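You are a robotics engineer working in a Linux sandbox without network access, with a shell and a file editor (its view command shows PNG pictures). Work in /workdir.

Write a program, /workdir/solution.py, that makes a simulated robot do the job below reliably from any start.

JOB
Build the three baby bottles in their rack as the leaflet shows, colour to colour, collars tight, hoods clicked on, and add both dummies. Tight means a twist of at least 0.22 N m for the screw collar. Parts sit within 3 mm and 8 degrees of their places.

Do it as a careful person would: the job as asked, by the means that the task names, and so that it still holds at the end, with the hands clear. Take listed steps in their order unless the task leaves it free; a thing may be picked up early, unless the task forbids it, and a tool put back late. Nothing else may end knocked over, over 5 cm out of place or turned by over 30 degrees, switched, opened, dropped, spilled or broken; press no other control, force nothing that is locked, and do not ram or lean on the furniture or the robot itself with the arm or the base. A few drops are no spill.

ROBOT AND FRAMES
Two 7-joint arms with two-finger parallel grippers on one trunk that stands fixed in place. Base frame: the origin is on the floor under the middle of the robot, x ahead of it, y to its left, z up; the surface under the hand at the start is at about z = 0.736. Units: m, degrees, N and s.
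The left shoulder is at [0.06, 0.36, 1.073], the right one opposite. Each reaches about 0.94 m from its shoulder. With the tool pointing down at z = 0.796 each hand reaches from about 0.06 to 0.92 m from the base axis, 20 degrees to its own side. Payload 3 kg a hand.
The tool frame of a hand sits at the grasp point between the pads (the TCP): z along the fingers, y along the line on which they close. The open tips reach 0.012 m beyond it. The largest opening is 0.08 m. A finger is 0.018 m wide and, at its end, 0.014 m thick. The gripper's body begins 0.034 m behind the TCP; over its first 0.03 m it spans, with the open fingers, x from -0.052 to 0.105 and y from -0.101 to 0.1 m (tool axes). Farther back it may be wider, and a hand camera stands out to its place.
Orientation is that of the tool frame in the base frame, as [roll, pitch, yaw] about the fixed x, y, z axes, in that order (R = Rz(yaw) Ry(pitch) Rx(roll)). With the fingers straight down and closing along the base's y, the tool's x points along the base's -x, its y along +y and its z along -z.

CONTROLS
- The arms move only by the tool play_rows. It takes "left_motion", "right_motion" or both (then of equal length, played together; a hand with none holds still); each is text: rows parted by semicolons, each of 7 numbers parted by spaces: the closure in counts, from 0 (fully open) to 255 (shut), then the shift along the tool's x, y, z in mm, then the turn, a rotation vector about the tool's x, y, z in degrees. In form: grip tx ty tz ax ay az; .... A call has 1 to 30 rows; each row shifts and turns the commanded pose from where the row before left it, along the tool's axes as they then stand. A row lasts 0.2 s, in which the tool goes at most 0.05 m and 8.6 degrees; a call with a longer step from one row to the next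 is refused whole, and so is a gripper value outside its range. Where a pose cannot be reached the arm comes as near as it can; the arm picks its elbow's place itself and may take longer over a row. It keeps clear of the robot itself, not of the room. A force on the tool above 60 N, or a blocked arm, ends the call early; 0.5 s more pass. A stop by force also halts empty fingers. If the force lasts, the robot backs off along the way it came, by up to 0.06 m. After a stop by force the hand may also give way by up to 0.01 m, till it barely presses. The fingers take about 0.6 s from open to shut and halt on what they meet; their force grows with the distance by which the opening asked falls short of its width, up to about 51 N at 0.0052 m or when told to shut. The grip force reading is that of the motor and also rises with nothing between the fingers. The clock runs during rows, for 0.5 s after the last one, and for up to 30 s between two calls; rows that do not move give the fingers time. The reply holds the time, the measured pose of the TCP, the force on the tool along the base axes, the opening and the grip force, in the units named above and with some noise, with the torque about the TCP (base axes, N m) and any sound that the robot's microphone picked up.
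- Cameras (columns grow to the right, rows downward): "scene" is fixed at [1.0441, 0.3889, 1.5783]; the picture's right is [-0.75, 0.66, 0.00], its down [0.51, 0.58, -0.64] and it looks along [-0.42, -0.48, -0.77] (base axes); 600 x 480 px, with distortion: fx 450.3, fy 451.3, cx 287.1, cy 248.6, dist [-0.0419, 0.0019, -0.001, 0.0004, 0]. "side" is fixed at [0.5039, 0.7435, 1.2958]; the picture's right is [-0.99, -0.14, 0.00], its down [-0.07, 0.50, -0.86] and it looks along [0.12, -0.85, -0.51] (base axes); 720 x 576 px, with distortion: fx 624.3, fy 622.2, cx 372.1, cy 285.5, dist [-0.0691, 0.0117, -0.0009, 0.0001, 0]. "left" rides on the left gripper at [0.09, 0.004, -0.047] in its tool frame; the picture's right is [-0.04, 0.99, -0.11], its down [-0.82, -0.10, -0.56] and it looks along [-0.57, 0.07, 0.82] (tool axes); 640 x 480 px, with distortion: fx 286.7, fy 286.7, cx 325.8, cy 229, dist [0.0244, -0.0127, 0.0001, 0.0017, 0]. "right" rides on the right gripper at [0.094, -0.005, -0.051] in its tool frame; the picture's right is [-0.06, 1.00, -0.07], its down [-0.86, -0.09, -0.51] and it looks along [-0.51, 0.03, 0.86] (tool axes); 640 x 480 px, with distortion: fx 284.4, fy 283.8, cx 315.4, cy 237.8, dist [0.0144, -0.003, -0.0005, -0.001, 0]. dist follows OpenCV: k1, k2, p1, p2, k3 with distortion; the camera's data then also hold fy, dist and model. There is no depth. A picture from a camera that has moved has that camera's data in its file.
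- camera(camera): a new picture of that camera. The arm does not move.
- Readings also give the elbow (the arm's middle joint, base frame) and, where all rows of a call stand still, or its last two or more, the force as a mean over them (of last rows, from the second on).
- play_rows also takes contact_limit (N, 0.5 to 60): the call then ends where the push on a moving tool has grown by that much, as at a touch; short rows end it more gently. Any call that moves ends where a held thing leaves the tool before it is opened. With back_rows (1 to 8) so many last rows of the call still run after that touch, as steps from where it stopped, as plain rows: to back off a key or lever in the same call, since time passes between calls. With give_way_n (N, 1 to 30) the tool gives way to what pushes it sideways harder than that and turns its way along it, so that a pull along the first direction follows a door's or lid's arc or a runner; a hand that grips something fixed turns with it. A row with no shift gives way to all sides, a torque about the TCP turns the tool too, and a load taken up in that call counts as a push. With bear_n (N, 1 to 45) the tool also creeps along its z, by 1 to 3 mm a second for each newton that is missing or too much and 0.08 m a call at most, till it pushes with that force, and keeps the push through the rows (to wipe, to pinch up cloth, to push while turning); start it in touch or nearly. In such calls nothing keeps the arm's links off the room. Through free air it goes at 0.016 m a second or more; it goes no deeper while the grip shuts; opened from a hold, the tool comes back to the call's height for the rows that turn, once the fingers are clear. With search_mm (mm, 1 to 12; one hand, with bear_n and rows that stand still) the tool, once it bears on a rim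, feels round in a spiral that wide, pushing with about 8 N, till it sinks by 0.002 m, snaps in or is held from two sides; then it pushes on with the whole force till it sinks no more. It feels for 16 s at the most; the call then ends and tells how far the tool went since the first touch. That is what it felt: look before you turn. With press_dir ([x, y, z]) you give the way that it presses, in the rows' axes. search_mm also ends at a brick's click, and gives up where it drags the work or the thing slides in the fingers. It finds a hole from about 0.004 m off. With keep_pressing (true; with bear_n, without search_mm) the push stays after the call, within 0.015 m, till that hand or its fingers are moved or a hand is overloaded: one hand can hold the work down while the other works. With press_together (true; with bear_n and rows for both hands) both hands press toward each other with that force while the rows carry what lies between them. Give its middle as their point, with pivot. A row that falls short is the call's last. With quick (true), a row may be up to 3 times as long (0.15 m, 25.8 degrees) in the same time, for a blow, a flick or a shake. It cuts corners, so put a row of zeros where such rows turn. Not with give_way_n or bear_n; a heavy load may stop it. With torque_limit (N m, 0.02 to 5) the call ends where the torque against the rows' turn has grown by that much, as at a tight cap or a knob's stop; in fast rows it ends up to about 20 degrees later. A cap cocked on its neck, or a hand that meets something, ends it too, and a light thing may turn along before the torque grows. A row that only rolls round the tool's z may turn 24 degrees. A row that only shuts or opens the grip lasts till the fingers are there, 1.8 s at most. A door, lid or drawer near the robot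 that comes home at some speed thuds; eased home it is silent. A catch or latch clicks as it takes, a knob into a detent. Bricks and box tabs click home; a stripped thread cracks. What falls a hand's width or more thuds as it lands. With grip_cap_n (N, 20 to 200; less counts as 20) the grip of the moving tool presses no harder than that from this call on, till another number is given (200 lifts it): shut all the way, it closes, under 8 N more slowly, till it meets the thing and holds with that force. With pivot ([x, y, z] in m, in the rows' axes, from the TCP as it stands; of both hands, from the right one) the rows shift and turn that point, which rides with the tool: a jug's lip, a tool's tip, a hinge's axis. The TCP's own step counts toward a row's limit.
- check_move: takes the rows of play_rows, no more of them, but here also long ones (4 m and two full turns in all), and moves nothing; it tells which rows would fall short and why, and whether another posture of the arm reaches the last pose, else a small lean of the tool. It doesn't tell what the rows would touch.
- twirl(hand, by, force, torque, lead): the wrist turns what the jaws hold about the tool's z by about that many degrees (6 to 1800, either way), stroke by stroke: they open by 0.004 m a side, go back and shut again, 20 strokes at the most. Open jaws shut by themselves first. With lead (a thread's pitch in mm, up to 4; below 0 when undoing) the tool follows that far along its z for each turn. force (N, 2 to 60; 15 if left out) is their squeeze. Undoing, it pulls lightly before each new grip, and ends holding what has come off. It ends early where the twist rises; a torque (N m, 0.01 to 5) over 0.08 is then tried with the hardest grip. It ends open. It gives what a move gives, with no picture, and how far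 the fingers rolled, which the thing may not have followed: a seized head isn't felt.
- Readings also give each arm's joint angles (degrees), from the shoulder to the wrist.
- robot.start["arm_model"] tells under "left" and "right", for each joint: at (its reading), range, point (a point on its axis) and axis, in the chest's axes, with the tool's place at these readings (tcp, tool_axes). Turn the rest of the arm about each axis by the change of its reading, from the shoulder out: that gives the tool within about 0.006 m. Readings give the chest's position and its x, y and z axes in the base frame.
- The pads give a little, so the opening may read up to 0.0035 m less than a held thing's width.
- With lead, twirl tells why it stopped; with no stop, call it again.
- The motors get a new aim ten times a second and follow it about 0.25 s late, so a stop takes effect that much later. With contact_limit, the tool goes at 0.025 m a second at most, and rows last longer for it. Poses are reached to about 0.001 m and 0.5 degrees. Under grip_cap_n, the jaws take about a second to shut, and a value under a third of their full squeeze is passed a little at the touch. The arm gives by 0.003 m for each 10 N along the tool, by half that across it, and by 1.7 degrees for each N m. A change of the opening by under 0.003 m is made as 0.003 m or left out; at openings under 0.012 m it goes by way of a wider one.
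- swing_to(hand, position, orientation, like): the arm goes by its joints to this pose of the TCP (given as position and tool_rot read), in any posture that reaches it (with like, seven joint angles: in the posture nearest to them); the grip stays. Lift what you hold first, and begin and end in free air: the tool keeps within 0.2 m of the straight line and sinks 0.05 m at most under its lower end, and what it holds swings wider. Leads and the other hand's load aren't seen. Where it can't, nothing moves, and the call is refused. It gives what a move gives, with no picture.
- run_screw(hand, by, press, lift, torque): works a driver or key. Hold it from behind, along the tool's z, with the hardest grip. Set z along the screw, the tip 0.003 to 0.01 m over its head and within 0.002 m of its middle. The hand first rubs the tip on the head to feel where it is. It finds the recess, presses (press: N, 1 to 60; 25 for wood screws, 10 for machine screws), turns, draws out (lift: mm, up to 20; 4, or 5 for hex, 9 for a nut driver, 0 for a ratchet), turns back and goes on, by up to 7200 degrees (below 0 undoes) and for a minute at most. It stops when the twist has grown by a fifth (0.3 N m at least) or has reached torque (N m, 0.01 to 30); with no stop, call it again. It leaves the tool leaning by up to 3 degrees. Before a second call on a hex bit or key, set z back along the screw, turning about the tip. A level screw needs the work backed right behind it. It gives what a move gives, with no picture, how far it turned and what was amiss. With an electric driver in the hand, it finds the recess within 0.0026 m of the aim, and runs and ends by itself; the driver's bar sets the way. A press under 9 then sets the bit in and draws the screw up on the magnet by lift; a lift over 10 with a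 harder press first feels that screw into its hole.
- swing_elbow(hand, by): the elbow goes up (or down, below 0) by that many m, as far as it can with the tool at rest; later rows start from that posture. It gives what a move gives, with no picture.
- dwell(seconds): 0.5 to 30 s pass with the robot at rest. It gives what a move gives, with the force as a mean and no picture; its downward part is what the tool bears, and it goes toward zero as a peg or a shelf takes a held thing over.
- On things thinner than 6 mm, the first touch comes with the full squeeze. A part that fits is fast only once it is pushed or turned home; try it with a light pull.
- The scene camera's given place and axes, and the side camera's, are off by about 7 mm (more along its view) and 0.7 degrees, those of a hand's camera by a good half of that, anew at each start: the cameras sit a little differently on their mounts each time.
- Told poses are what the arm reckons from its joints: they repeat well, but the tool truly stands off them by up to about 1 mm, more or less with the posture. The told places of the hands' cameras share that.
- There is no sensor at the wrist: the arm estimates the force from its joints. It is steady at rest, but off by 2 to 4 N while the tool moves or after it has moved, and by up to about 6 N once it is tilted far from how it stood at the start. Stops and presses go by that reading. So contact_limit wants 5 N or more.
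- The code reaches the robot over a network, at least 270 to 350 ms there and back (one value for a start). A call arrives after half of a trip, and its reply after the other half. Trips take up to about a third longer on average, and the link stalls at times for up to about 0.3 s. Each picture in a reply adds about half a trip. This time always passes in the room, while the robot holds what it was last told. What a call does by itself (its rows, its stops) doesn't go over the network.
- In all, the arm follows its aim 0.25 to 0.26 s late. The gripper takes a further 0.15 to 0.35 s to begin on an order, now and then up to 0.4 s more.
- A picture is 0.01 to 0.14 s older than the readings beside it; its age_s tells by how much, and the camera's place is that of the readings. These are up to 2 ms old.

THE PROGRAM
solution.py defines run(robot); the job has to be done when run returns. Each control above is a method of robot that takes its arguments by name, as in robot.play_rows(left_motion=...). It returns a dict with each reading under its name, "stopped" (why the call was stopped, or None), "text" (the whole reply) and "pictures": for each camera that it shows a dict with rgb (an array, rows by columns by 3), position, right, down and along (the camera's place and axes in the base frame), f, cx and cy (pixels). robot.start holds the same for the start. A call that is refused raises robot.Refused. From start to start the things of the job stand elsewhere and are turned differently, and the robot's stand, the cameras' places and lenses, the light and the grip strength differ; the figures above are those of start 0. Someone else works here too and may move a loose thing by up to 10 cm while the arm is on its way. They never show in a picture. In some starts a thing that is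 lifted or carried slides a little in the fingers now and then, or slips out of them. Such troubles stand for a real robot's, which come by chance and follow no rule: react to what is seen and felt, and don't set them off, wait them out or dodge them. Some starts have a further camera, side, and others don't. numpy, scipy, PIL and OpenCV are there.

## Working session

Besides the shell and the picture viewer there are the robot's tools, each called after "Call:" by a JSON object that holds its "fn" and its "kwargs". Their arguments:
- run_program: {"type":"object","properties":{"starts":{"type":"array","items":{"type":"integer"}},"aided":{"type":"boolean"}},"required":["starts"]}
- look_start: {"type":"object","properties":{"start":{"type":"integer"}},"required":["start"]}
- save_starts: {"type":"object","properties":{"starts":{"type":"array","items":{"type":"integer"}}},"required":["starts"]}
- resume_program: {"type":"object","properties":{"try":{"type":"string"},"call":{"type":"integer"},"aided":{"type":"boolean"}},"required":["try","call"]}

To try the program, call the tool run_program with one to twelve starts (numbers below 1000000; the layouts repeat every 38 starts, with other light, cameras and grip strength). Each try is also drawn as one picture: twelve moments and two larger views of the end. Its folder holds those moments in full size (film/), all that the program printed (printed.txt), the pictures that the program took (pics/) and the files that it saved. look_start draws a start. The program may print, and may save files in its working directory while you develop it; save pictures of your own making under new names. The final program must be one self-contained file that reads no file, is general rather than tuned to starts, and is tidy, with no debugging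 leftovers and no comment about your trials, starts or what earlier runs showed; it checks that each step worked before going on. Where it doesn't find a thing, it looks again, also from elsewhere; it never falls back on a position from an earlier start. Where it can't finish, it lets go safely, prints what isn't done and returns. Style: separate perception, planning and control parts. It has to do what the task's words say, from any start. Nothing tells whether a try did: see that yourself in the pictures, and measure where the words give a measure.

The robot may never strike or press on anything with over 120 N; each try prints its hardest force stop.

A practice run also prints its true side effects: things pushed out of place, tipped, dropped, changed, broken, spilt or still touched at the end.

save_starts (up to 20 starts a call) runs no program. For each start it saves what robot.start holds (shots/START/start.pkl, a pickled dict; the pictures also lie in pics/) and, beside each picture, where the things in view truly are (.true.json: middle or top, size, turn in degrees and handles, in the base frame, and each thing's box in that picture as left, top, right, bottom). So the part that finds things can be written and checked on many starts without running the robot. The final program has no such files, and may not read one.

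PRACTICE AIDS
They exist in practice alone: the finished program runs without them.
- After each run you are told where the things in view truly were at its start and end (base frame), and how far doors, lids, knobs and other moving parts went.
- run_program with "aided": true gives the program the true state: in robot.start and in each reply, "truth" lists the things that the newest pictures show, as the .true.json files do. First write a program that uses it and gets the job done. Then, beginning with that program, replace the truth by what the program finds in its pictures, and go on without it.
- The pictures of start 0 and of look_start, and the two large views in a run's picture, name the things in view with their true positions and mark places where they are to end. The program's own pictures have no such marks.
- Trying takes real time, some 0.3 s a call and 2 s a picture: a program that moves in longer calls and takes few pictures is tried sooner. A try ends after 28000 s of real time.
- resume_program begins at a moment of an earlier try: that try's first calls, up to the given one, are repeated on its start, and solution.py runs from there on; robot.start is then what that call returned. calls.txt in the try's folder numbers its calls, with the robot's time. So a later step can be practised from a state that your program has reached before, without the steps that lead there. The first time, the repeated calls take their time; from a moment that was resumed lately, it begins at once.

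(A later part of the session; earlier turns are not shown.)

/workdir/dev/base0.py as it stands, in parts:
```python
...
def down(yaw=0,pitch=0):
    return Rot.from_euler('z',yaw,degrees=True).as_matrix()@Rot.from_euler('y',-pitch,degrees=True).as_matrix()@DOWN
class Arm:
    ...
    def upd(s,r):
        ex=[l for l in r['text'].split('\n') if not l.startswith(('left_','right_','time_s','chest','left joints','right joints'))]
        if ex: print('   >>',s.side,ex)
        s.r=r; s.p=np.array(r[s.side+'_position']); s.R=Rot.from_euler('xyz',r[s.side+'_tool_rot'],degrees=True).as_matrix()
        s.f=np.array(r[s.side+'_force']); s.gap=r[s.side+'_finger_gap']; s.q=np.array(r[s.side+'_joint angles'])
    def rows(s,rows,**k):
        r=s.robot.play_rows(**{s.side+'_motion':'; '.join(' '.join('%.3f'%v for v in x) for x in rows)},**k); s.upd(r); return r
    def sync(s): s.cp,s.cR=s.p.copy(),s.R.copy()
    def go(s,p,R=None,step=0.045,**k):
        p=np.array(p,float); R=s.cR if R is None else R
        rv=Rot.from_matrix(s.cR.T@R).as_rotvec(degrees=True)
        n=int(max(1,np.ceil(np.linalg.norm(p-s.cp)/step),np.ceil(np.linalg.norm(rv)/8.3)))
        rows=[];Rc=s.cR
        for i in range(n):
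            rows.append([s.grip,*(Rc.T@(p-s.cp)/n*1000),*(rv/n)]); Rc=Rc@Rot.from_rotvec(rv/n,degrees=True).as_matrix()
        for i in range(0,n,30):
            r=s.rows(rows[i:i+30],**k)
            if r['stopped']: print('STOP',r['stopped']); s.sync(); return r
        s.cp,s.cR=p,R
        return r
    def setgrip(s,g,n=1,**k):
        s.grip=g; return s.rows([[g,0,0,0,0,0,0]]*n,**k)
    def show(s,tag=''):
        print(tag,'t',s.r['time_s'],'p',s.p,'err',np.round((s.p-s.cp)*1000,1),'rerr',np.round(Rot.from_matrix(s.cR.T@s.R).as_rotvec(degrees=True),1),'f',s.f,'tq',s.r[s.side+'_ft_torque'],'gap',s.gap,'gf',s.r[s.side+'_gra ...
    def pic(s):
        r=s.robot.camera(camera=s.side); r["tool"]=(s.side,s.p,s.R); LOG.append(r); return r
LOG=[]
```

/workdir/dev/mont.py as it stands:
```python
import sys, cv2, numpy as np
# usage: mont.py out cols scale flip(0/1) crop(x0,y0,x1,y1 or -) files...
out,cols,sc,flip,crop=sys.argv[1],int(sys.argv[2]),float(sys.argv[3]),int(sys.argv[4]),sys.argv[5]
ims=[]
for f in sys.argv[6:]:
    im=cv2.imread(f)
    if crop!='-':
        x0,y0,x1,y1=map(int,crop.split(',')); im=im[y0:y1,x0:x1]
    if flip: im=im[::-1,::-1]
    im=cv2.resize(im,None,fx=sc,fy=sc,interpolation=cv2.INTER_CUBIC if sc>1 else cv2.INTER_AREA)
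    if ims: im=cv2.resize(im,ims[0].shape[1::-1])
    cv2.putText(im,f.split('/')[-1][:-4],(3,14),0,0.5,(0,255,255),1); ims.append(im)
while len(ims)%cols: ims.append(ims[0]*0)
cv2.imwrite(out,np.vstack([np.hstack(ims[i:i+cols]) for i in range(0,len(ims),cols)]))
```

```bash
cd /workdir; grep -v "stops so far: 1, the hardest at 60 N'\]" runs/008_start0/printed.txt | head -28 | cut -c1-260; P=runs/008_start0/pics; python3 dev/mont.py pics/m.png 4 0.75 1 - $(ls $P/*.png | sed -n '5p;7,9p;10p;12p;15p;20p')
```

```text
at t 5.0 p [0.8436 0.1706 0.8378] err [-0.4 -0.4  0.3] rerr [-0.   0.  -0.1] f [-0.4  0.5  2.1] tq [-0.16, 0.02, 0.15] gap 0.06 gf 0.0
grip t 7.3 p [0.8442 0.1708 0.8399] err [ 0.2 -0.2  2.4] rerr [ 0.1 -0.2  0. ] f [-0.6 -2.   2.8] tq [-0.05, 0.08, 0.02] gap 0.0335 gf 24.4
up t 9.6 p [0.8436 0.1715 0.977 ] err [-0.4  0.5 -0.5] rerr [ 0.1 -0.1 -0.1] f [2.3 2.2 0.1] tq [-0.27, 0.26, -0.08] gap 0.0335 gf 24.6
over t 13.7 p [ 0.735  -0.0451  0.8745] err [-0.  -0.5  0.5] rerr [0.1 0.1 0.2] f [-0.3  1.2 -0.4] tq [-0.27, -0.03, 0.0] gap 0.0335 gf 23.7
   >> left ["stopped in row 12 (left hand): the force on the tool changed by as much as was asked; the commanded pose now lies on the row's line, as far along as the tool got"]
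STOP stopped in row 12 (left hand): the force on the tool changed by as much as was asked; the commanded pose now lies on the row's line, as far along as the tool got
down t 17.5 p [ 0.7352 -0.0451  0.847 ] err [0. 0. 0.] rerr [0. 0. 0.] f [2.3 0.9 0.5] tq [-0.13, 0.38, 0.09] gap 0.0335 gf 24.1
twist t 19.1 p [ 0.7352 -0.045   0.847 ] err [0.  0.1 0. ] rerr [-0.2  0.1 -0.1] f [ 2.7 -0.6  1.8] tq [-0.15, 0.2, 0.13] gap 0.0335 gf 24.6
twist t 20.1 p [ 0.735  -0.0448  0.8468] err [-0.2  0.3 -0.2] rerr [ 0.  -0.3 -0.3] f [2.4 1.1 1.8] tq [-0.23, 0.45, -0.02] gap 0.0335 gf 24.2
twist t 21.1 p [ 0.7355 -0.045   0.8471] err [0.3 0.1 0.1] rerr [ 0.2 -0.2 -0.2] f [ 1.  -0.1 -0.4] tq [-0.11, 0.16, -0.04] gap 0.0335 gf 23.9
at t 33.3 p [ 0.7581 -0.4481  0.797 ] err [-0.9 -0.6  0.5] rerr [ 0.   0.2 -0.2] f [-1.1  0.4  3. ] tq [-0.14, -0.1, 0.2] gap 0.0385 gf 0.1
grip t 36.5 p [ 0.7584 -0.4481  0.797 ] err [-0.6 -0.6  0.5] rerr [ 0.   0.1 -0.2] f [-1.5  0.4  5.1] tq [-0.14, -0.07, 0.19] gap 0.012 gf 21.0
up t 38.8 p [ 0.7588 -0.4481  0.9351] err [-0.2 -0.6 -1.4] rerr [ 0.1  0.3 -0.2] f [-0.5 -0.9  1.4] tq [0.23, -0.12, 0.08] gap 0.012 gf 24.9
over t 43.1 p [ 0.7338 -0.0442  0.9155] err [-0.3  0.1 -0.5] rerr [0.  0.  0.2] f [-0.3 -0.5  1.5] tq [0.03, 0.02, 0.04] gap 0.012 gf 24.9
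   >> right ["stopped in row 19 (right hand): the force on the tool changed by as much as was asked; the commanded pose now lies on the row's line, as far along as the tool got"]
STOP stopped in row 19 (right hand): the force on the tool changed by as much as was asked; the commanded pose now lies on the row's line, as far along as the tool got
down t 48.5 p [ 0.7346 -0.0448  0.8637] err [0. 0. 0.] rerr [0. 0. 0.] f [ 0.  -0.5  1.5] tq [0.17, -0.07, 0.07] gap 0.012 gf 24.7
at t 58.0 p [ 0.464  -0.0317  0.7682] err [-1.  -0.7 -0.3] rerr [ 0.1 -0.  -0.1] f [-0.8 -0.7  0.4] tq [0.22, -0.04, 0.32] gap 0.037 gf 0.1
   >> right ['stops so far: 1, the hardest at 60 N', 'stopped in row 1 (right hand): the force on the tool passed its limit at 60 N (the readings are from after the stop); the commanded pose is now the measured one']
grip t 60.6 p [ 0.4648 -0.032   0.7718] err [-0.2 -1.   3.3] rerr [ 0.1 -0.1 -0.1] f [-1.1 -1.7  4.1] tq [0.28, -0.05, 0.22] gap 0.0075 gf 35.9
up t 63.0 p [ 0.4647 -0.0311  0.9106] err [-0.3 -0.1  2.1] rerr [ 0.1 -0.1 -0.1] f [-0.2 -0.5 -0.1] tq [0.13, -0.04, 0.18] gap 0.007 gf 33.5
over t 66.6 p [ 0.7339 -0.0443  0.9066] err [-0.2  0.   3.1] rerr [ 0.1 -0.1 -0.1] f [-1.  -1.6  1.5] tq [0.0, -0.09, 0.03] gap 0.007 gf 33.1
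   >> right ['stops so far: 1, the hardest at 60 N', "stopped in row 7 (right hand): the force on the tool changed by as much as was asked; the commanded pose now lies on the row's line, as far along as the tool got"]
STOP stopped in row 7 (right hand): the force on the tool changed by as much as was asked; the commanded pose now lies on the row's line, as far along as the tool got
down t 69.3 p [ 0.7338 -0.044   0.8963] err [0. 0. 0.] rerr [0. 0. 0.] f [-0.5 -0.9  1.4] tq [0.04, -0.13, -0.09] gap 0.01 gf 28.9
at t 80.9 p [ 0.5044 -0.3332  0.7594] err [1.8 0.  7.9] rerr [ 1.9 -0.3 -0.1] f [ 0.   0.2 18.9] tq [-1.03, 0.06, 0.11] gap 0.0695 gf 0.1
grip t 83.4 p [ 0.5045 -0.3333  0.7592] err [ 1.9 -0.1  7.7] rerr [ 2.1 -0.4 -0.1] f [ 0.1  1.4 18.4] tq [-1.29, 0.14, 0.13] gap 0.0423 gf 24.5
up t 85.7 p [ 0.5019 -0.3336  0.8916] err [-0.7 -0.4  0.1] rerr [-0.1 -0.1 -0.3] f [-0.6 -1.2  0.5] tq [0.21, -0.11, 0.01] gap 0.0423 gf 24.9
```

View /workdir/pics/m.png

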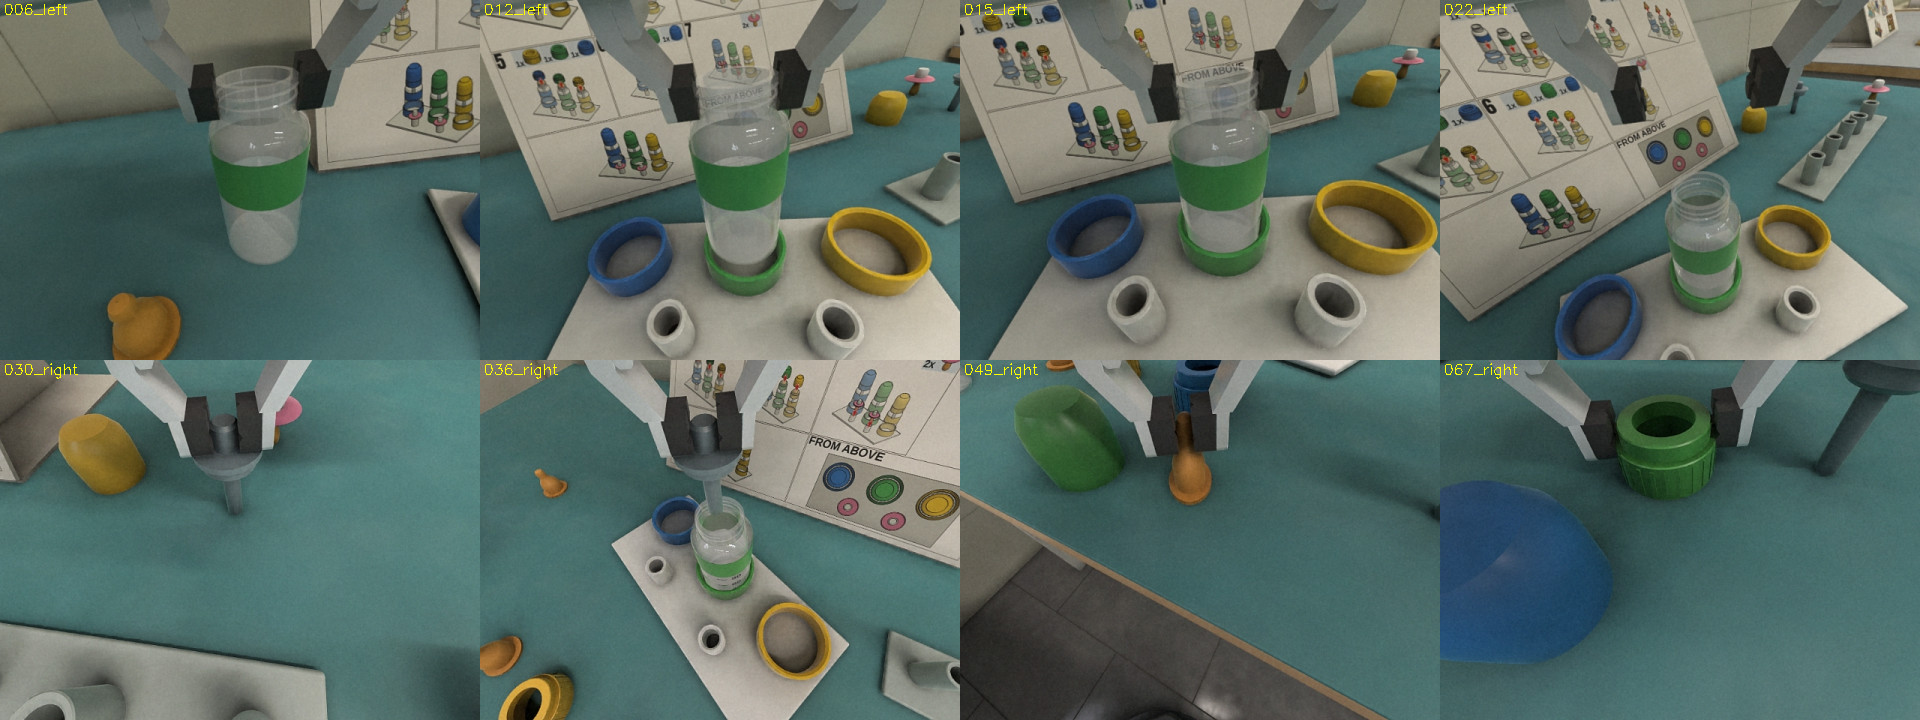

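```bash
cd /workdir; python3 - <<'E'
import pickle
L=pickle.load(open('runs/008_start0/log.pkl','rb'))
for i,r in enumerate(L):
    print(i,r['tool'][1],[(t['name'].split()[1],t['centre'],t['tilt'],t['yaw']) for t in r['truth'] if abs(t['centre'][0]-0.734)<.03 and abs(t['centre'][1]+0.044)<.03])
E
P=runs/008_start0/pics; Q=runs/007_start0/pics; python3 dev/mont.py pics/m.png 3 0.9 0 - $(ls $Q/*side.png | tail -3) $(ls $P/*.png | sed -n '17,19p')
```

```text
0 [0.8442 0.1708 0.8399] [('rack', [0.717, -0.033, 0.754], 0, -124.0)]
1 [0.8436 0.1715 0.977 ] [('rack', [0.717, -0.033, 0.754], 0, -124.0)]
2 [ 0.735  -0.0451  0.8745] [('rack', [0.717, -0.033, 0.754], 0, -124.0), ('bottle', [0.736, -0.045, 0.823], 1, -34.0)]
3 [ 0.7352 -0.0451  0.847 ] [('rack', [0.718, -0.033, 0.754], 0, -124.0), ('bottle', [0.736, -0.045, 0.796], 1, -34.0)]
4 [ 0.7352 -0.0442  0.9071] [('rack', [0.718, -0.033, 0.754], 0, -124.0), ('bottle', [0.736, -0.046, 0.795], 0, -58.0)]
5 [ 0.7584 -0.4481  0.797 ] [('rack', [0.718, -0.033, 0.754], 0, -124.0), ('bottle', [0.736, -0.046, 0.795], 0, -58.0)]
6 [ 0.7588 -0.4481  0.9351] [('rack', [0.718, -0.033, 0.754], 0, -124.0), ('bottle', [0.736, -0.046, 0.795], 0, -58.0)]
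7 [ 0.7338 -0.0442  0.9155] [('rack', [0.718, -0.033, 0.754], 0, -124.0), ('vent', [0.735, -0.044, 0.884], 0, -60.0), ('bottle', [0.736, -0.046, 0.795], 0, -58.0)]
8 [ 0.7346 -0.0448  0.8637] [('rack', [0.718, -0.033, 0.754], 0, -124.0), ('vent', [0.736, -0.045, 0.833], 0, -60.0), ('bottle', [0.736, -0.045, 0.795], 0, -57.0)]
9 [ 0.7341 -0.0445  0.9228] [('rack', [0.718, -0.033, 0.754], 0, -124.0), ('vent', [0.736, -0.045, 0.833], 0, -60.0), ('bottle', [0.736, -0.045, 0.795], 0, -57.0)]
10 [ 0.4648 -0.032   0.7718] [('rack', [0.718, -0.033, 0.754], 0, -124.0), ('vent', [0.736, -0.045, 0.833], 0, -60.0), ('bottle', [0.736, -0.045, 0.795], 0, -57.0)]
11 [ 0.4647 -0.0311  0.9106] [('rack', [0.718, -0.033, 0.754], 0, -124.0), ('vent', [0.736, -0.045, 0.833], 0, -60.0), ('bottle', [0.736, -0.045, 0.795], 0, -57.0)]
12 [ 0.7339 -0.0443  0.9066] [('rack', [0.718, -0.033, 0.754], 0, -124.0), ('vent', [0.736, -0.045, 0.833], 0, -60.0), ('bottle', [0.736, -0.045, 0.795], 0, -57.0), ('teat', [0.736, -0.044, 0.889], 0, 126.0)]
13 [ 0.7338 -0.044   0.8963] [('rack', [0.718, -0.033, 0.754], 0, -124.0), ('vent', [0.736, -0.044, 0.833], 0, -60.0), ('bottle', [0.736, -0.045, 0.795], 0, -57.0), ('teat', [0.736, -0.044, 0.878], 1, 125.0)]
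14 [ 0.7336 -0.0441  0.9558] [('rack', [0.718, -0.033, 0.754], 0, -124.0), ('vent', [0.735, -0.045, 0.833], 0, -60.0), ('bottle', [0.736, -0.045, 0.795], 0, -57.0), ('teat', [0.735, -0.045, 0.87], 0, 125.0)]
15 [ 0.5045 -0.3333  0.7592] [('rack', [0.718, -0.033, 0.754], 0, -124.0), ('vent', [0.735, -0.045, 0.833], 0, -60.0), ('bottle', [0.736, -0.045, 0.795], 0, -57.0), ('teat', [0.735, -0.045, 0.87], 0, 125.0)]
16 [ 0.5019 -0.3336  0.8916] [('rack', [0.718, -0.033, 0.754], 0, -124.0), ('vent', [0.735, -0.045, 0.833], 0, -60.0), ('bottle', [0.736, -0.045, 0.795], 0, -57.0), ('teat', [0.735, -0.045, 0.87], 0, 125.0)]
17 [ 0.733  -0.0449  0.9112] [('rack', [0.718, -0.033, 0.754], 0, -124.0), ('vent', [0.745, -0.035, 0.835], 10, -61.0), ('bottle', [0.74, -0.04, 0.798], 10, -58.0), ('teat', [0.749, -0.029, 0.871], 10, 124.0), ('collar', [0.732, -0.046, 0.9], 2, -86.0)]
18 [ 0.7342 -0.0442  0.9008] [('rack', [0.718, -0.033, 0.754], 0, -124.0), ('vent', [0.747, -0.034, 0.835], 12, -62.0), ('bottle', [0.742, -0.039, 0.799], 11, -59.0), ('teat', [0.752, -0.027, 0.872], 12, 124.0), ('collar', [0.733, -0.045, 0.89], 3, -86.0)]
```

View /workdir/pics/m.png

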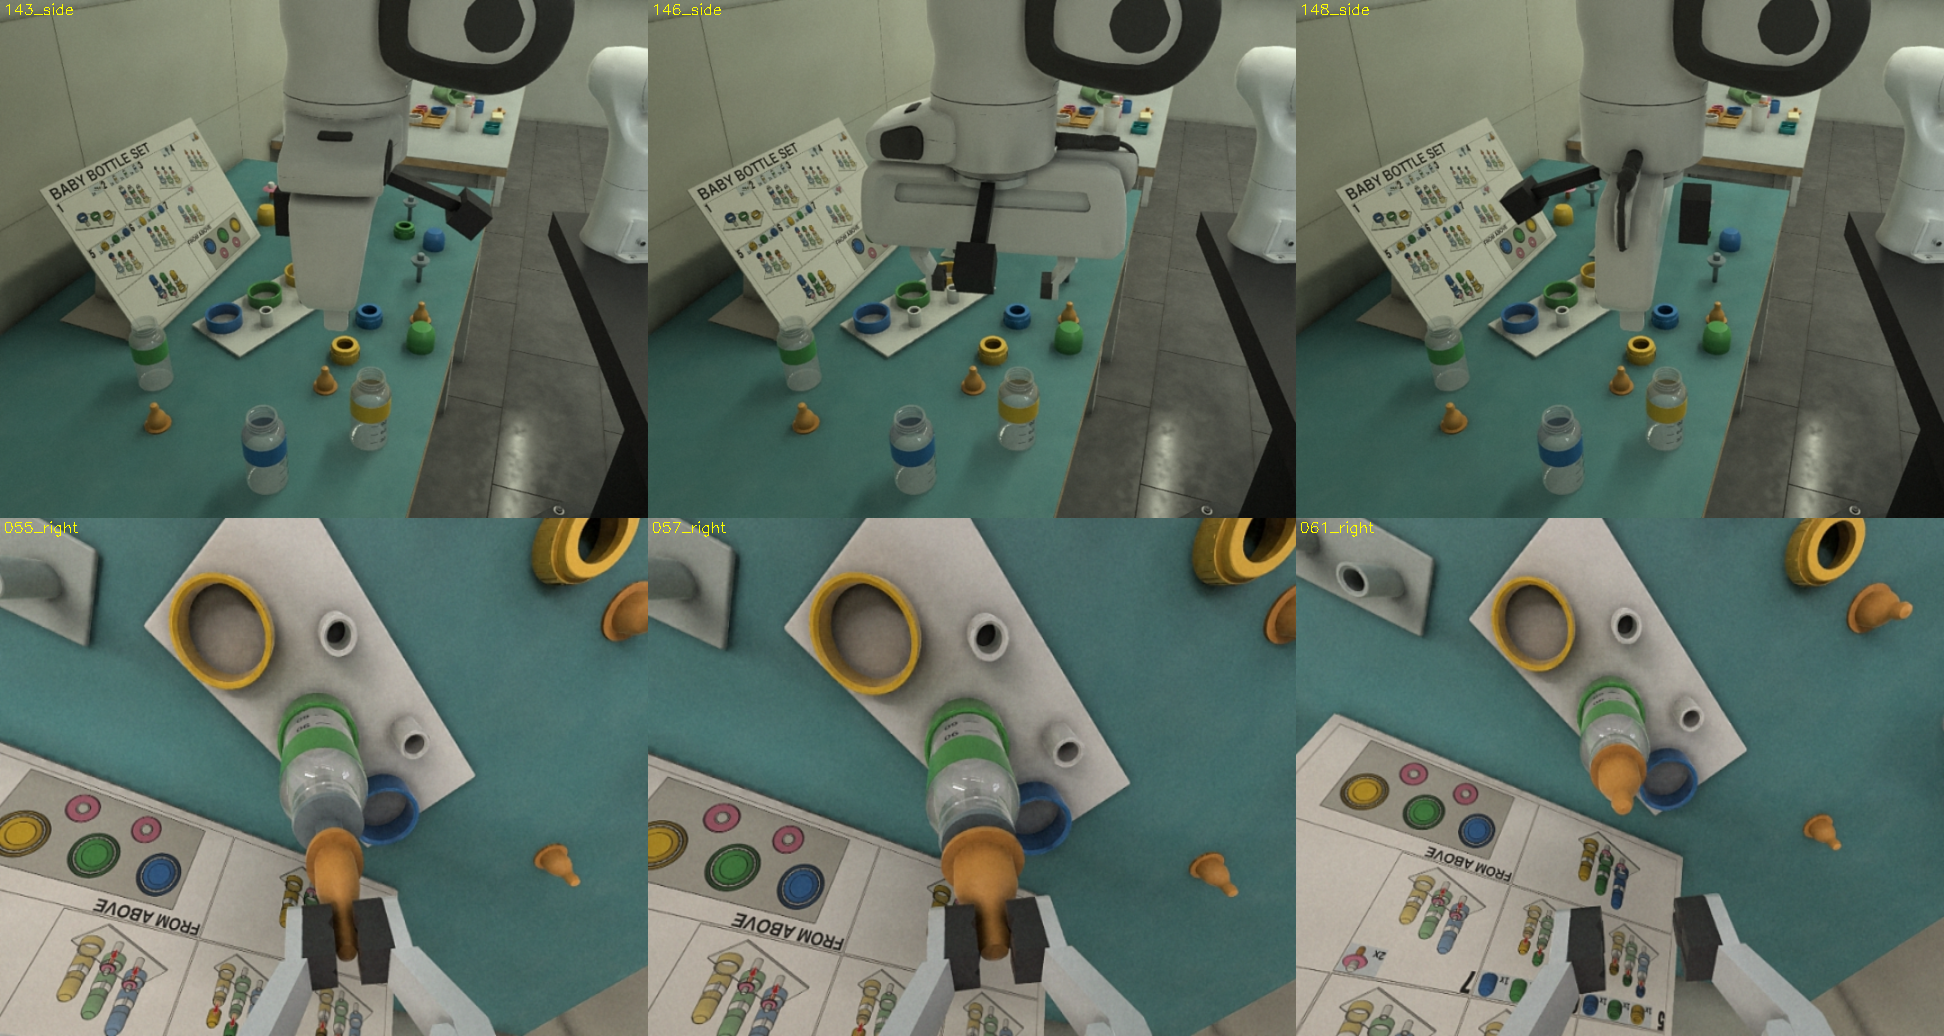

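```bash
cd /workdir; cut -c1-100 runs/008_start0/calls.txt | sed -n '44,52p'; sed -i "s/'left joints','right joints'/'left joints','right joints','stops so far','stopped in'/" dev/base0.py; sed -i "s/print('STOP',r\['stopped'\])/print('STOP',r['stopped'][:90])/" dev/base0.py
cat > dev/h.py <<'E'
Z=0.7365
def G(gap): return round(255*(1-gap/80))
def tr(A,c=(0.734,-0.044)):
    print('      ',[(t['name'].split()[1],t['centre'],t['tilt'],t['yaw']) for t in A.r['truth'] if abs(t['centre'][0]-c[0])<.04 and abs(t['centre'][1]-c[1])<.04 and t['name'].split()[1] in ('rack','bottle','collar','hood')])
def pick(A,xy,h,Q,w,cap=25):
    A.grip=G(min(80,w+16)); A.go([*xy,Z+0.22],Q); A.go([*xy,Z+h+0.03],Q); A.go([*xy,Z+h],Q,step=0.01); A.setgrip(255,grip_cap_n=cap); A.show('grip'); A.go([*xy,Z+0.22],Q,step=0.03); A.pic()
def place(A,xy,h,Q,w,above):
    A.go([*xy,max(A.cp[2],Z+h+above)],Q); A.go([*xy,Z+h+above],Q); A.pic(); A.go([*xy,Z+h-0.004],Q,step=0.003,contact_limit=6); A.show('down'); A.pic()
def rel(A,w):
    A.setgrip(G(w+12)); A.go(A.cp+[0,0,0.06],step=0.02); A.pic()
E
cat > dev/e4.py <<'E'
def run(robot):
    R=Arm(robot,'right'); gr=np.array([0.7344,-0.0448])
    R.go(R.cp+[0,0,.02])
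    pick(R,[0.5026,-0.3332],0.015,down(-80),45)
    place(R,gr,0.015+0.100,down(60),45,0.06); tr(R)
    for i in range(6):
        R.rows([[255,0,0,0,0,0,10]]*3,bear_n=8,torque_limit=0.4); R.show(str(R.r['stopped'])); tr(R)
    R.pic()
    pickle.dump(LOG,open('log.pkl','wb'))
E
cat dev/base0.py dev/h.py dev/e4.py > solution.py
```

```text
44 67.0 s camera
45 69.3 s play_rows
46 69.7 s camera
47 71.4 s play_rows
48 72.8 s play_rows
49 73.2 s camera
50 76.8 s play_rows
51 79.3 s play_rows
52 80.9 s play_rows
```

Call:
{"fn": "resume_program", "kwargs": {"try": "runs/008_start0", "call": 48, "aided": true}}

```text
start 0: the program ran to its end; ended at 107 s after 19 calls; force stops 1, the hardest at 60 N; side effects: baby collar green is still touched; baby teat2 is still touched; picture: runs/009_start0/film.png
truly, at the start (base frame, m): bottle rack middle [0.717, -0.033, 0.754], turned -124.0 degrees; baby bottle middle [0.643, 0.313, 0.788], turned -97.0 degrees; air vent middle [0.76, -0.448, 0.766], turned -80.0 degrees; bottle teat middle [0.808, 0.25, 0.754], turned -89.0 degrees; baby bottle middle [0.844, 0.171, 0.788], turned -22.0 degrees; air vent middle [0.47, -0.152, 0.766], turned 136.0 degrees; bottle teat middle [0.6, 0.147, 0.754], turned -129.0 degrees; baby bottle middle [0.53, 0.232, 0.788], turned -140.0 degrees; air vent middle [0.493, -0.406, 0.766], turned -17.0 degrees; bottle teat middle [0.466, -0.031, 0.754], turned 137.0 degrees; baby dummy middle [0.827, -0.481, 0.757], turned -109.0 degrees; baby dummy middle [0.638, -0.545, 0.757], turned 145.0 degrees; screw collar middle [0.551, -0.016, 0.748], turned -108.0 degrees; bottle hood middle [0.442, -0.29, 0.756], turned -34.0 degrees; screw collar middle [0.503, -0.333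, 0.748], turned -106.0 degrees; bottle hood middle [0.466, 0.036, 0.756], turned 176.0 degrees
truly, at the end (base frame, m): bottle rack middle [0.717, -0.033, 0.754], turned -124.0 degrees; baby bottle middle [0.643, 0.313, 0.788], turned -97.0 degrees; air vent middle [0.735, -0.045, 0.838], turned -158.0 degrees; bottle teat middle [0.808, 0.25, 0.754], turned -89.0 degrees; baby bottle middle [0.735, -0.045, 0.8], turned -153.0 degrees; air vent middle [0.47, -0.152, 0.766], turned 136.0 degrees; bottle teat middle [0.6, 0.147, 0.754], turned -129.0 degrees; baby bottle middle [0.53, 0.232, 0.788], turned -140.0 degrees; air vent middle [0.493, -0.406, 0.766], turned -17.0 degrees; bottle teat middle [0.735, -0.045, 0.873], turned 28.0 degrees; baby dummy middle [0.827, -0.481, 0.757], turned -109.0 degrees; baby dummy middle [0.638, -0.545, 0.757], turned 145.0 degrees; screw collar middle [0.551, -0.016, 0.748], turned -108.0 degrees; bottle hood middle [0.442, -0.29, 0.756], turned -34.0 degrees; screw collar middle [0.735, -0.045, 0.858], turned -135.0 degrees; bottle hood middle [0.466, 0.036, 0.756], turned 176.0 degrees
grip t 83.0 p [ 0.5018 -0.3329  0.7518] err [-0.8  0.3  0.3] rerr [-0.1 -0.   0. ] f [-0.4 -0.9  1. ] tq [0.18, -0.21, 0.09] gap 0.0437 gf 25.0
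STOP stopped in row 22 (right hand): the force on the tool changed by as much as was asked; the
down t 97.0 p [ 0.735  -0.0443  0.8576] err [0. 0. 0.] rerr [0. 0. 0.] f [-0.3 -0.6  0.7] tq [0.08, -0.14, 0.22] gap 0.0437 gf 24.5
       [('rack', [0.718, -0.033, 0.754], 0, -124.0), ('bottle', [0.736, -0.045, 0.795], 0, -58.0), ('collar', [0.736, -0.044, 0.854], 0, 34.0)]
None t 98.8 p [ 0.7351 -0.0439  0.8572] err [ 0.1  0.4 -0.4] rerr [-0.1 -0.2 30. ] f [ 0.1 -0.4  6.8] tq [0.06, 0.12, 0.02] gap 0.0437 gf 24.3
       [('rack', [0.718, -0.033, 0.754], 0, -124.0), ('bottle', [0.736, -0.044, 0.795], 0, -77.0), ('collar', [0.736, -0.044, 0.854], 0, 4.0)]
None t 100.3 p [ 0.7354 -0.0443  0.8571] err [ 0.4  0.  -0.5] rerr [ 0.  -0.3 60.1] f [ 1.7 -0.5  6.1] tq [0.12, -0.11, 0.05] gap 0.0437 gf 24.5
       [('rack', [0.718, -0.033, 0.754], 0, -124.0), ('bottle', [0.736, -0.045, 0.795], 0, -96.0), ('collar', [0.736, -0.045, 0.854], 0, -26.0)]
None t 101.9 p [ 0.7357 -0.0441  0.8569] err [ 0.7  0.2 -0.7] rerr [-0.   0.  89.9] f [ 0.3 -1.9  6.8] tq [-0.04, 0.0, 0.22] gap 0.0437 gf 24.6
       [('rack', [0.718, -0.033, 0.754], 0, -124.0), ('bottle', [0.736, -0.045, 0.795], 0, -109.0), ('collar', [0.736, -0.045, 0.853], 0, -56.0)]
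None t 103.3 p [ 0.7357 -0.0441  0.8567] err [ 0.7  0.2 -0.9] rerr [-1.0e-01  0.0e+00  1.2e+02] f [ 0.1 -3.3  9.1] tq [0.26, 0.06, 0.22] gap 0.0437 gf 24.5
       [('rack', [0.718, -0.033, 0.754], 0, -124.0), ('bottle', [0.736, -0.045, 0.795], 0, -121.0), ('collar', [0.736, -0.045, 0.853], 0, -86.0)]
None t 104.7 p [ 0.7352 -0.0443  0.8566] err [ 0.2  0.  -1. ] rerr [ -0.2  -0.  149.9] f [-0.3 -1.4  7.1] tq [0.16, -0.05, 0.11] gap 0.0437 gf 24.2
       [('rack', [0.718, -0.033, 0.754], 0, -124.0), ('bottle', [0.736, -0.045, 0.795], 0, -141.0), ('collar', [0.736, -0.045, 0.853], 0, -116.0)]
None t 106.3 p [ 0.7343 -0.0433  0.855 ] err [-0.7  1.  -2.6] rerr [  0.6  -0.  179.9] f [-1.7 -0.8  1.7] tq [0.03, -0.02, 0.1] gap 0.043 gf 20.3
       [('rack', [0.715, -0.032, 0.754], 0, -124.0), ('bottle', [0.734, -0.044, 0.8], 0, -153.0), ('collar', [0.734, -0.044, 0.857], 0, -135.0)]
```

```bash
cd /workdir; cat > dev/e4.py <<'E'
def run(robot):
    R=Arm(robot,'right'); gr=np.array([0.7344,-0.0448])
    R.go(R.cp+[0,0,.02])
    pick(R,[0.5026,-0.3332],0.0225,down(-80),45)
    place(R,gr,0.0225+0.100,down(120),45,0.06); tr(R)
    for i in range(8):
        R.rows([[255,0,0,0,0,0,10]]*3,bear_n=15,torque_limit=0.6); R.sync(); R.show(str(R.r['stopped'])); tr(R)
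    R.pic()
    pickle.dump(LOG,open('log.pkl','wb'))
E
cat dev/base0.py dev/h.py dev/e4.py > solution.py
```

```text
(no output)
```

Call:
{"fn": "resume_program", "kwargs": {"try": "runs/008_start0", "call": 48, "aided": true}}

```text
start 0: the program ran to its end; ended at 109 s after 21 calls; force stops 0; side effects: baby collar green is still touched; picture: runs/010_start0/film.png
truly, at the start (base frame, m): bottle rack middle [0.717, -0.033, 0.754], turned -124.0 degrees; baby bottle middle [0.643, 0.313, 0.788], turned -97.0 degrees; air vent middle [0.76, -0.448, 0.766], turned -80.0 degrees; bottle teat middle [0.808, 0.25, 0.754], turned -89.0 degrees; baby bottle middle [0.844, 0.171, 0.788], turned -22.0 degrees; air vent middle [0.47, -0.152, 0.766], turned 136.0 degrees; bottle teat middle [0.6, 0.147, 0.754], turned -129.0 degrees; baby bottle middle [0.53, 0.232, 0.788], turned -140.0 degrees; air vent middle [0.493, -0.406, 0.766], turned -17.0 degrees; bottle teat middle [0.466, -0.031, 0.754], turned 137.0 degrees; baby dummy middle [0.827, -0.481, 0.757], turned -109.0 degrees; baby dummy middle [0.638, -0.545, 0.757], turned 145.0 degrees; screw collar middle [0.551, -0.016, 0.748], turned -108.0 degrees; bottle hood middle [0.442, -0.29, 0.756], turned -34.0 degrees; screw collar middle [0.503, -0.333, 0.748], turned -106.0 degrees; bottle hood middle [0.466, 0.036, 0.756], turned 176.0 degrees
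truly, at the end (base frame, m): bottle rack middle [0.718, -0.033, 0.754], turned -124.0 degrees; baby bottle middle [0.643, 0.313, 0.788], turned -97.0 degrees; air vent middle [0.735, -0.045, 0.833], turned -60.0 degrees; bottle teat middle [0.808, 0.25, 0.754], turned -89.0 degrees; baby bottle middle [0.736, -0.045, 0.795], turned -57.0 degrees; air vent middle [0.47, -0.152, 0.766], turned 136.0 degrees; bottle teat middle [0.6, 0.147, 0.754], turned -129.0 degrees; baby bottle middle [0.53, 0.232, 0.788], turned -140.0 degrees; air vent middle [0.493, -0.406, 0.766], turned -17.0 degrees; bottle teat middle [0.735, -0.045, 0.87], turned 125.0 degrees; baby dummy middle [0.827, -0.481, 0.757], turned -109.0 degrees; baby dummy middle [0.638, -0.545, 0.757], turned 145.0 degrees; screw collar middle [0.551, -0.016, 0.748], turned -108.0 degrees; bottle hood middle [0.442, -0.29, 0.756], turned -34.0 degrees; screw collar middle [0.602, -0.209, 0.844], turned -175.0 degrees; bottle hood middle [0.466, 0.036, 0.756], turned 176.0 degrees
] gap 0.0432 gf 23.3
       [('rack', [0.718, -0.033, 0.754], 0, -124.0), ('bottle', [0.736, -0.045, 0.795], 0, -57.0)]
   >> right ['right hand out of reach, approached as far as the arm can: row 1 (row 1: joint 7 at its end (1 is at the shoulder); short by 0.0 m and 10.0 degrees)']
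None t 103.1 p [ 0.6024 -0.2094  0.8557] err [0. 0. 0.] rerr [0. 0. 0.] f [-0.5 -0.3  2. ] tq [0.15, -0.18, 0.11] gap 0.0432 gf 23.7
       [('rack', [0.718, -0.033, 0.754], 0, -124.0), ('bottle', [0.736, -0.045, 0.795], 0, -57.0)]
   >> right ['right hand out of reach, approached as far as the arm can: row 1 (row 1: joint 7 at its end (1 is at the shoulder); short by 0.0 m and 10.0 degrees)']
None t 104.1 p [ 0.6024 -0.2093  0.8558] err [0. 0. 0.] rerr [0. 0. 0.] f [-0.5 -0.3  2. ] tq [0.16, -0.18, 0.1] gap 0.0432 gf 23.3
       [('rack', [0.718, -0.033, 0.754], 0, -124.0), ('bottle', [0.736, -0.045, 0.795], 0, -57.0)]
   >> right ['right hand out of reach, approached as far as the arm can: row 1 (row 1: joint 7 at its end (1 is at the shoulder); short by 0.0 m and 10.0 degrees)']
None t 105.2 p [ 0.6024 -0.2094  0.8558] err [0. 0. 0.] rerr [0. 0. 0.] f [-0.5 -0.3  2.1] tq [0.15, -0.17, 0.12] gap 0.0432 gf 23.2
       [('rack', [0.718, -0.033, 0.754], 0, -124.0), ('bottle', [0.736, -0.045, 0.795], 0, -57.0)]
   >> right ['right hand out of reach, approached as far as the arm can: row 1 (row 1: joint 7 at its end (1 is at the shoulder); short by 0.0 m and 10.0 degrees)']
None t 106.3 p [ 0.6024 -0.2094  0.8557] err [0. 0. 0.] rerr [0. 0. 0.] f [-0.5 -0.3  2.1] tq [0.15, -0.18, 0.12] gap 0.0432 gf 23.2
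       [('rack', [0.718, -0.033, 0.754], 0, -124.0), ('bottle', [0.736, -0.045, 0.795], 0, -57.0)]
   >> right ['right hand out of reach, approached as far as the arm can: row 1 (row 1: joint 7 at its end (1 is at the shoulder); short by 0.0 m and 10.0 degrees)']
None t 107.3 p [ 0.6024 -0.2093  0.8558] err [0. 0. 0.] rerr [0. 0. 0.] f [-0.5 -0.4  2.1] tq [0.17, -0.18, 0.11] gap 0.0432 gf 23.7
       [('rack', [0.718, -0.033, 0.754], 0, -124.0), ('bottle', [0.736, -0.045, 0.795], 0, -57.0)]
   >> right ['right hand out of reach, approached as far as the arm can: row 1 (row 1: joint 7 at its end (1 is at the shoulder); short by 0.0 m and 10.0 degrees)']
None t 108.5 p [ 0.6024 -0.2094  0.8558] err [0. 0. 0.] rerr [0. 0. 0.] f [-0.5 -0.3  2.1] tq [0.15, -0.18, 0.1] gap 0.0432 gf 23.5
       [('rack', [0.718, -0.033, 0.754], 0, -124.0), ('bottle', [0.736, -0.045, 0.795], 0, -57.0)]
```

```bash
cd /workdir; cat > dev/e4.py <<'E'
def run(robot):
    R=Arm(robot,'right'); gr=np.array([0.7344,-0.0448]); t0=time.time()
    R.go(R.cp+[0,0,.02])
    pick(R,[0.5026,-0.3332],0.0225,down(-80),45)
    R.go(R.cp,down(20))
    place(R,gr,0.0225+0.100,down(120),45,0.06); tr(R)
    for i in range(7):
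        R.rows([[255,0,0,0,0,0,10]]*3,bear_n=15,torque_limit=0.6); R.sync(); R.show(str(R.r['stopped'])); tr(R)
    R.pic(); print(time.time()-t0)
    pickle.dump(LOG,open('log.pkl','wb'))
E
cat dev/base0.py dev/h.py dev/e4.py > solution.py
```

```text
(no output)
```

Call:
{"fn": "resume_program", "kwargs": {"try": "runs/008_start0", "call": 48, "aided": true}}

```text
start 0: the program ran to its end; ended at 111 s after 21 calls; force stops 0; side effects: baby collar green is still touched; picture: runs/011_start0/film.png
truly, at the start (base frame, m): bottle rack middle [0.717, -0.033, 0.754], turned -124.0 degrees; baby bottle middle [0.643, 0.313, 0.788], turned -97.0 degrees; air vent middle [0.76, -0.448, 0.766], turned -80.0 degrees; bottle teat middle [0.808, 0.25, 0.754], turned -89.0 degrees; baby bottle middle [0.844, 0.171, 0.788], turned -22.0 degrees; air vent middle [0.47, -0.152, 0.766], turned 136.0 degrees; bottle teat middle [0.6, 0.147, 0.754], turned -129.0 degrees; baby bottle middle [0.53, 0.232, 0.788], turned -140.0 degrees; air vent middle [0.493, -0.406, 0.766], turned -17.0 degrees; bottle teat middle [0.466, -0.031, 0.754], turned 137.0 degrees; baby dummy middle [0.827, -0.481, 0.757], turned -109.0 degrees; baby dummy middle [0.638, -0.545, 0.757], turned 145.0 degrees; screw collar middle [0.551, -0.016, 0.748], turned -108.0 degrees; bottle hood middle [0.442, -0.29, 0.756], turned -34.0 degrees; screw collar middle [0.503, -0.333, 0.748], turned -106.0 degrees; bottle hood middle [0.466, 0.036, 0.756], turned 176.0 degrees
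truly, at the end (base frame, m): bottle rack middle [0.718, -0.033, 0.754], turned -124.0 degrees; baby bottle middle [0.643, 0.313, 0.788], turned -97.0 degrees; air vent middle [0.736, -0.044, 0.833], turned -74.0 degrees; bottle teat middle [0.808, 0.25, 0.754], turned -89.0 degrees; baby bottle middle [0.736, -0.044, 0.795], turned -68.0 degrees; air vent middle [0.47, -0.152, 0.766], turned 136.0 degrees; bottle teat middle [0.6, 0.147, 0.754], turned -129.0 degrees; baby bottle middle [0.53, 0.232, 0.788], turned -140.0 degrees; air vent middle [0.493, -0.406, 0.766], turned -17.0 degrees; bottle teat middle [0.736, -0.044, 0.87], turned 116.0 degrees; baby dummy middle [0.827, -0.481, 0.757], turned -109.0 degrees; baby dummy middle [0.638, -0.545, 0.757], turned 145.0 degrees; screw collar middle [0.551, -0.016, 0.748], turned -108.0 degrees; bottle hood middle [0.442, -0.29, 0.756], turned -34.0 degrees; screw collar middle [0.736, -0.044, 0.852], turned -115.0 degrees; bottle hood middle [0.466, 0.036, 0.756], turned 176.0 degrees
grip t 83.0 p [ 0.5021 -0.3329  0.7597] err [-0.5  0.3  0.7] rerr [-0.1 -0.   0. ] f [-0.3 -1.1  1.2] tq [0.21, -0.17, 0.1] gap 0.0432 gf 24.2
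STOP stopped in row 21 (right hand): the force on the tool changed by as much as was asked; the
down t 99.5 p [ 0.7349 -0.0447  0.8658] err [0. 0. 0.] rerr [0. 0. 0.] f [ 0.8 -0.2  0.9] tq [0.12, -0.02, 0.02] gap 0.0432 gf 24.1
       [('rack', [0.718, -0.033, 0.754], 0, -124.0), ('bottle', [0.735, -0.045, 0.795], 0, -57.0), ('collar', [0.735, -0.045, 0.854], 0, 94.0)]
None t 101.5 p [ 0.7361 -0.0448  0.8652] err [0. 0. 0.] rerr [0. 0. 0.] f [-2.8 -2.3 16. ] tq [-0.04, 0.1, 0.28] gap 0.0432 gf 23.6
       [('rack', [0.718, -0.033, 0.754], 0, -124.0), ('bottle', [0.737, -0.045, 0.795], 0, -66.0), ('collar', [0.737, -0.045, 0.854], 0, 64.0)]
None t 102.9 p [ 0.7363 -0.044   0.8647] err [0. 0. 0.] rerr [0. 0. 0.] f [-2.8 -3.1 13.3] tq [0.2, 0.03, 0.09] gap 0.0432 gf 23.3
       [('rack', [0.718, -0.033, 0.754], 0, -124.0), ('bottle', [0.737, -0.044, 0.795], 0, -67.0), ('collar', [0.737, -0.044, 0.853], 0, 35.0)]
None t 104.4 p [ 0.7363 -0.0437  0.8643] err [0. 0. 0.] rerr [0. 0. 0.] f [-4.5 -2.6 16.1] tq [0.2, -0.36, 0.03] gap 0.0432 gf 23.8
       [('rack', [0.718, -0.033, 0.754], 0, -124.0), ('bottle', [0.737, -0.044, 0.795], 0, -67.0), ('collar', [0.737, -0.044, 0.853], 0, 5.0)]
None t 106.0 p [ 0.7359 -0.0439  0.864 ] err [0. 0. 0.] rerr [0. 0. 0.] f [-2.1 -1.3 12.7] tq [0.06, -0.15, 0.14] gap 0.0432 gf 23.7
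       [('rack', [0.718, -0.033, 0.754], 0, -124.0), ('bottle', [0.736, -0.044, 0.795], 0, -68.0), ('collar', [0.737, -0.044, 0.853], 0, -25.0)]
None t 107.4 p [ 0.7358 -0.0439  0.8636] err [0. 0. 0.] rerr [0. 0. 0.] f [-1.6 -0.4 12.6] tq [-0.05, -0.01, 0.16] gap 0.0432 gf 23.5
       [('rack', [0.718, -0.033, 0.754], 0, -124.0), ('bottle', [0.736, -0.044, 0.795], 0, -68.0), ('collar', [0.736, -0.044, 0.852], 0, -55.0)]
None t 108.9 p [ 0.7357 -0.0438  0.8632] err [0. 0. 0.] rerr [0. 0. 0.] f [-3.2 -1.3 13.7] tq [-0.06, -0.03, 0.17] gap 0.0432 gf 22.4
       [('rack', [0.718, -0.033, 0.754], 0, -124.0), ('bottle', [0.736, -0.044, 0.795], 0, -68.0), ('collar', [0.736, -0.044, 0.852], 0, -85.0)]
None t 110.3 p [ 0.7358 -0.0439  0.8628] err [0. 0. 0.] rerr [0. 0. 0.] f [-2.5 -1.7 14. ] tq [-0.04, 0.22, 0.12] gap 0.0432 gf 23.7
       [('rack', [0.718, -0.033, 0.754], 0, -124.0), ('bottle', [0.736, -0.044, 0.795], 0, -68.0), ('collar', [0.736, -0.044, 0.852], 0, -115.0)]
41.00070095062256
```

```bash
cd /workdir; tail -14 runs/011_start0/calls.txt
```

```text
56 89.2 s play_rows
57 92.6 s play_rows
58 93.9 s play_rows
59 94.2 s camera
60 99.5 s play_rows
61 99.9 s camera
62 101.5 s play_rows
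63 102.9 s play_rows
64 104.4 s play_rows
65 106.0 s play_rows
66 107.4 s play_rows
67 108.9 s play_rows
68 110.3 s play_rows
69 110.7 s camera
```

```bash
cd /workdir; cat >> dev/h.py <<'E'
def st(A,tag,c=(0.734,-0.044)):
    T={t['name'].split()[1]:t for t in A.r['truth'] if abs(t['centre'][0]-c[0])<.04 and abs(t['centre'][1]-c[1])<.04}
    print(tag,'z%.1f'%(A.p[2]*1e3),'f',A.f,'tz',A.r[A.side+'_ft_torque'][2],'hand %.1f'%A.r[A.side+'_tool_rot'][2],'b',T['bottle']['yaw'],'c',T['collar']['yaw'],'rel',(T['bottle']['yaw']-T['collar']['yaw'])%360,'rack',A.r['truth'][0]['yaw'],'S' if A.r['stopped'] else '')
E
cat > dev/e5.py <<'E'
def run(robot):
    R=Arm(robot,'right'); gr=np.array([0.7352,-0.0444]); t0=time.time()
    for F in (15,15,30,44):
        R.sync(); R.grip=255
        R.rows([[255,0,0,0,0,0,0]]*3,bear_n=2); R.sync()
        R.setgrip(G(54)); R.go([*gr,R.cp[2]],down(30)); R.go(R.cp,down(120)); R.setgrip(255,grip_cap_n=200); st(R,'grip')
        R.rows([[255,0,0,0,0,0,0]]*4,bear_n=F); st(R,'bear')
        for i in range(7):
            R.rows([[255,0,0,0,0,0,10]]*3,bear_n=F,torque_limit=0.8); R.sync(); st(R,F)
    R.pic(); print(time.time()-t0)
E
cat dev/base0.py dev/h.py dev/e5.py > solution.py
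```

```text
(no output)
```

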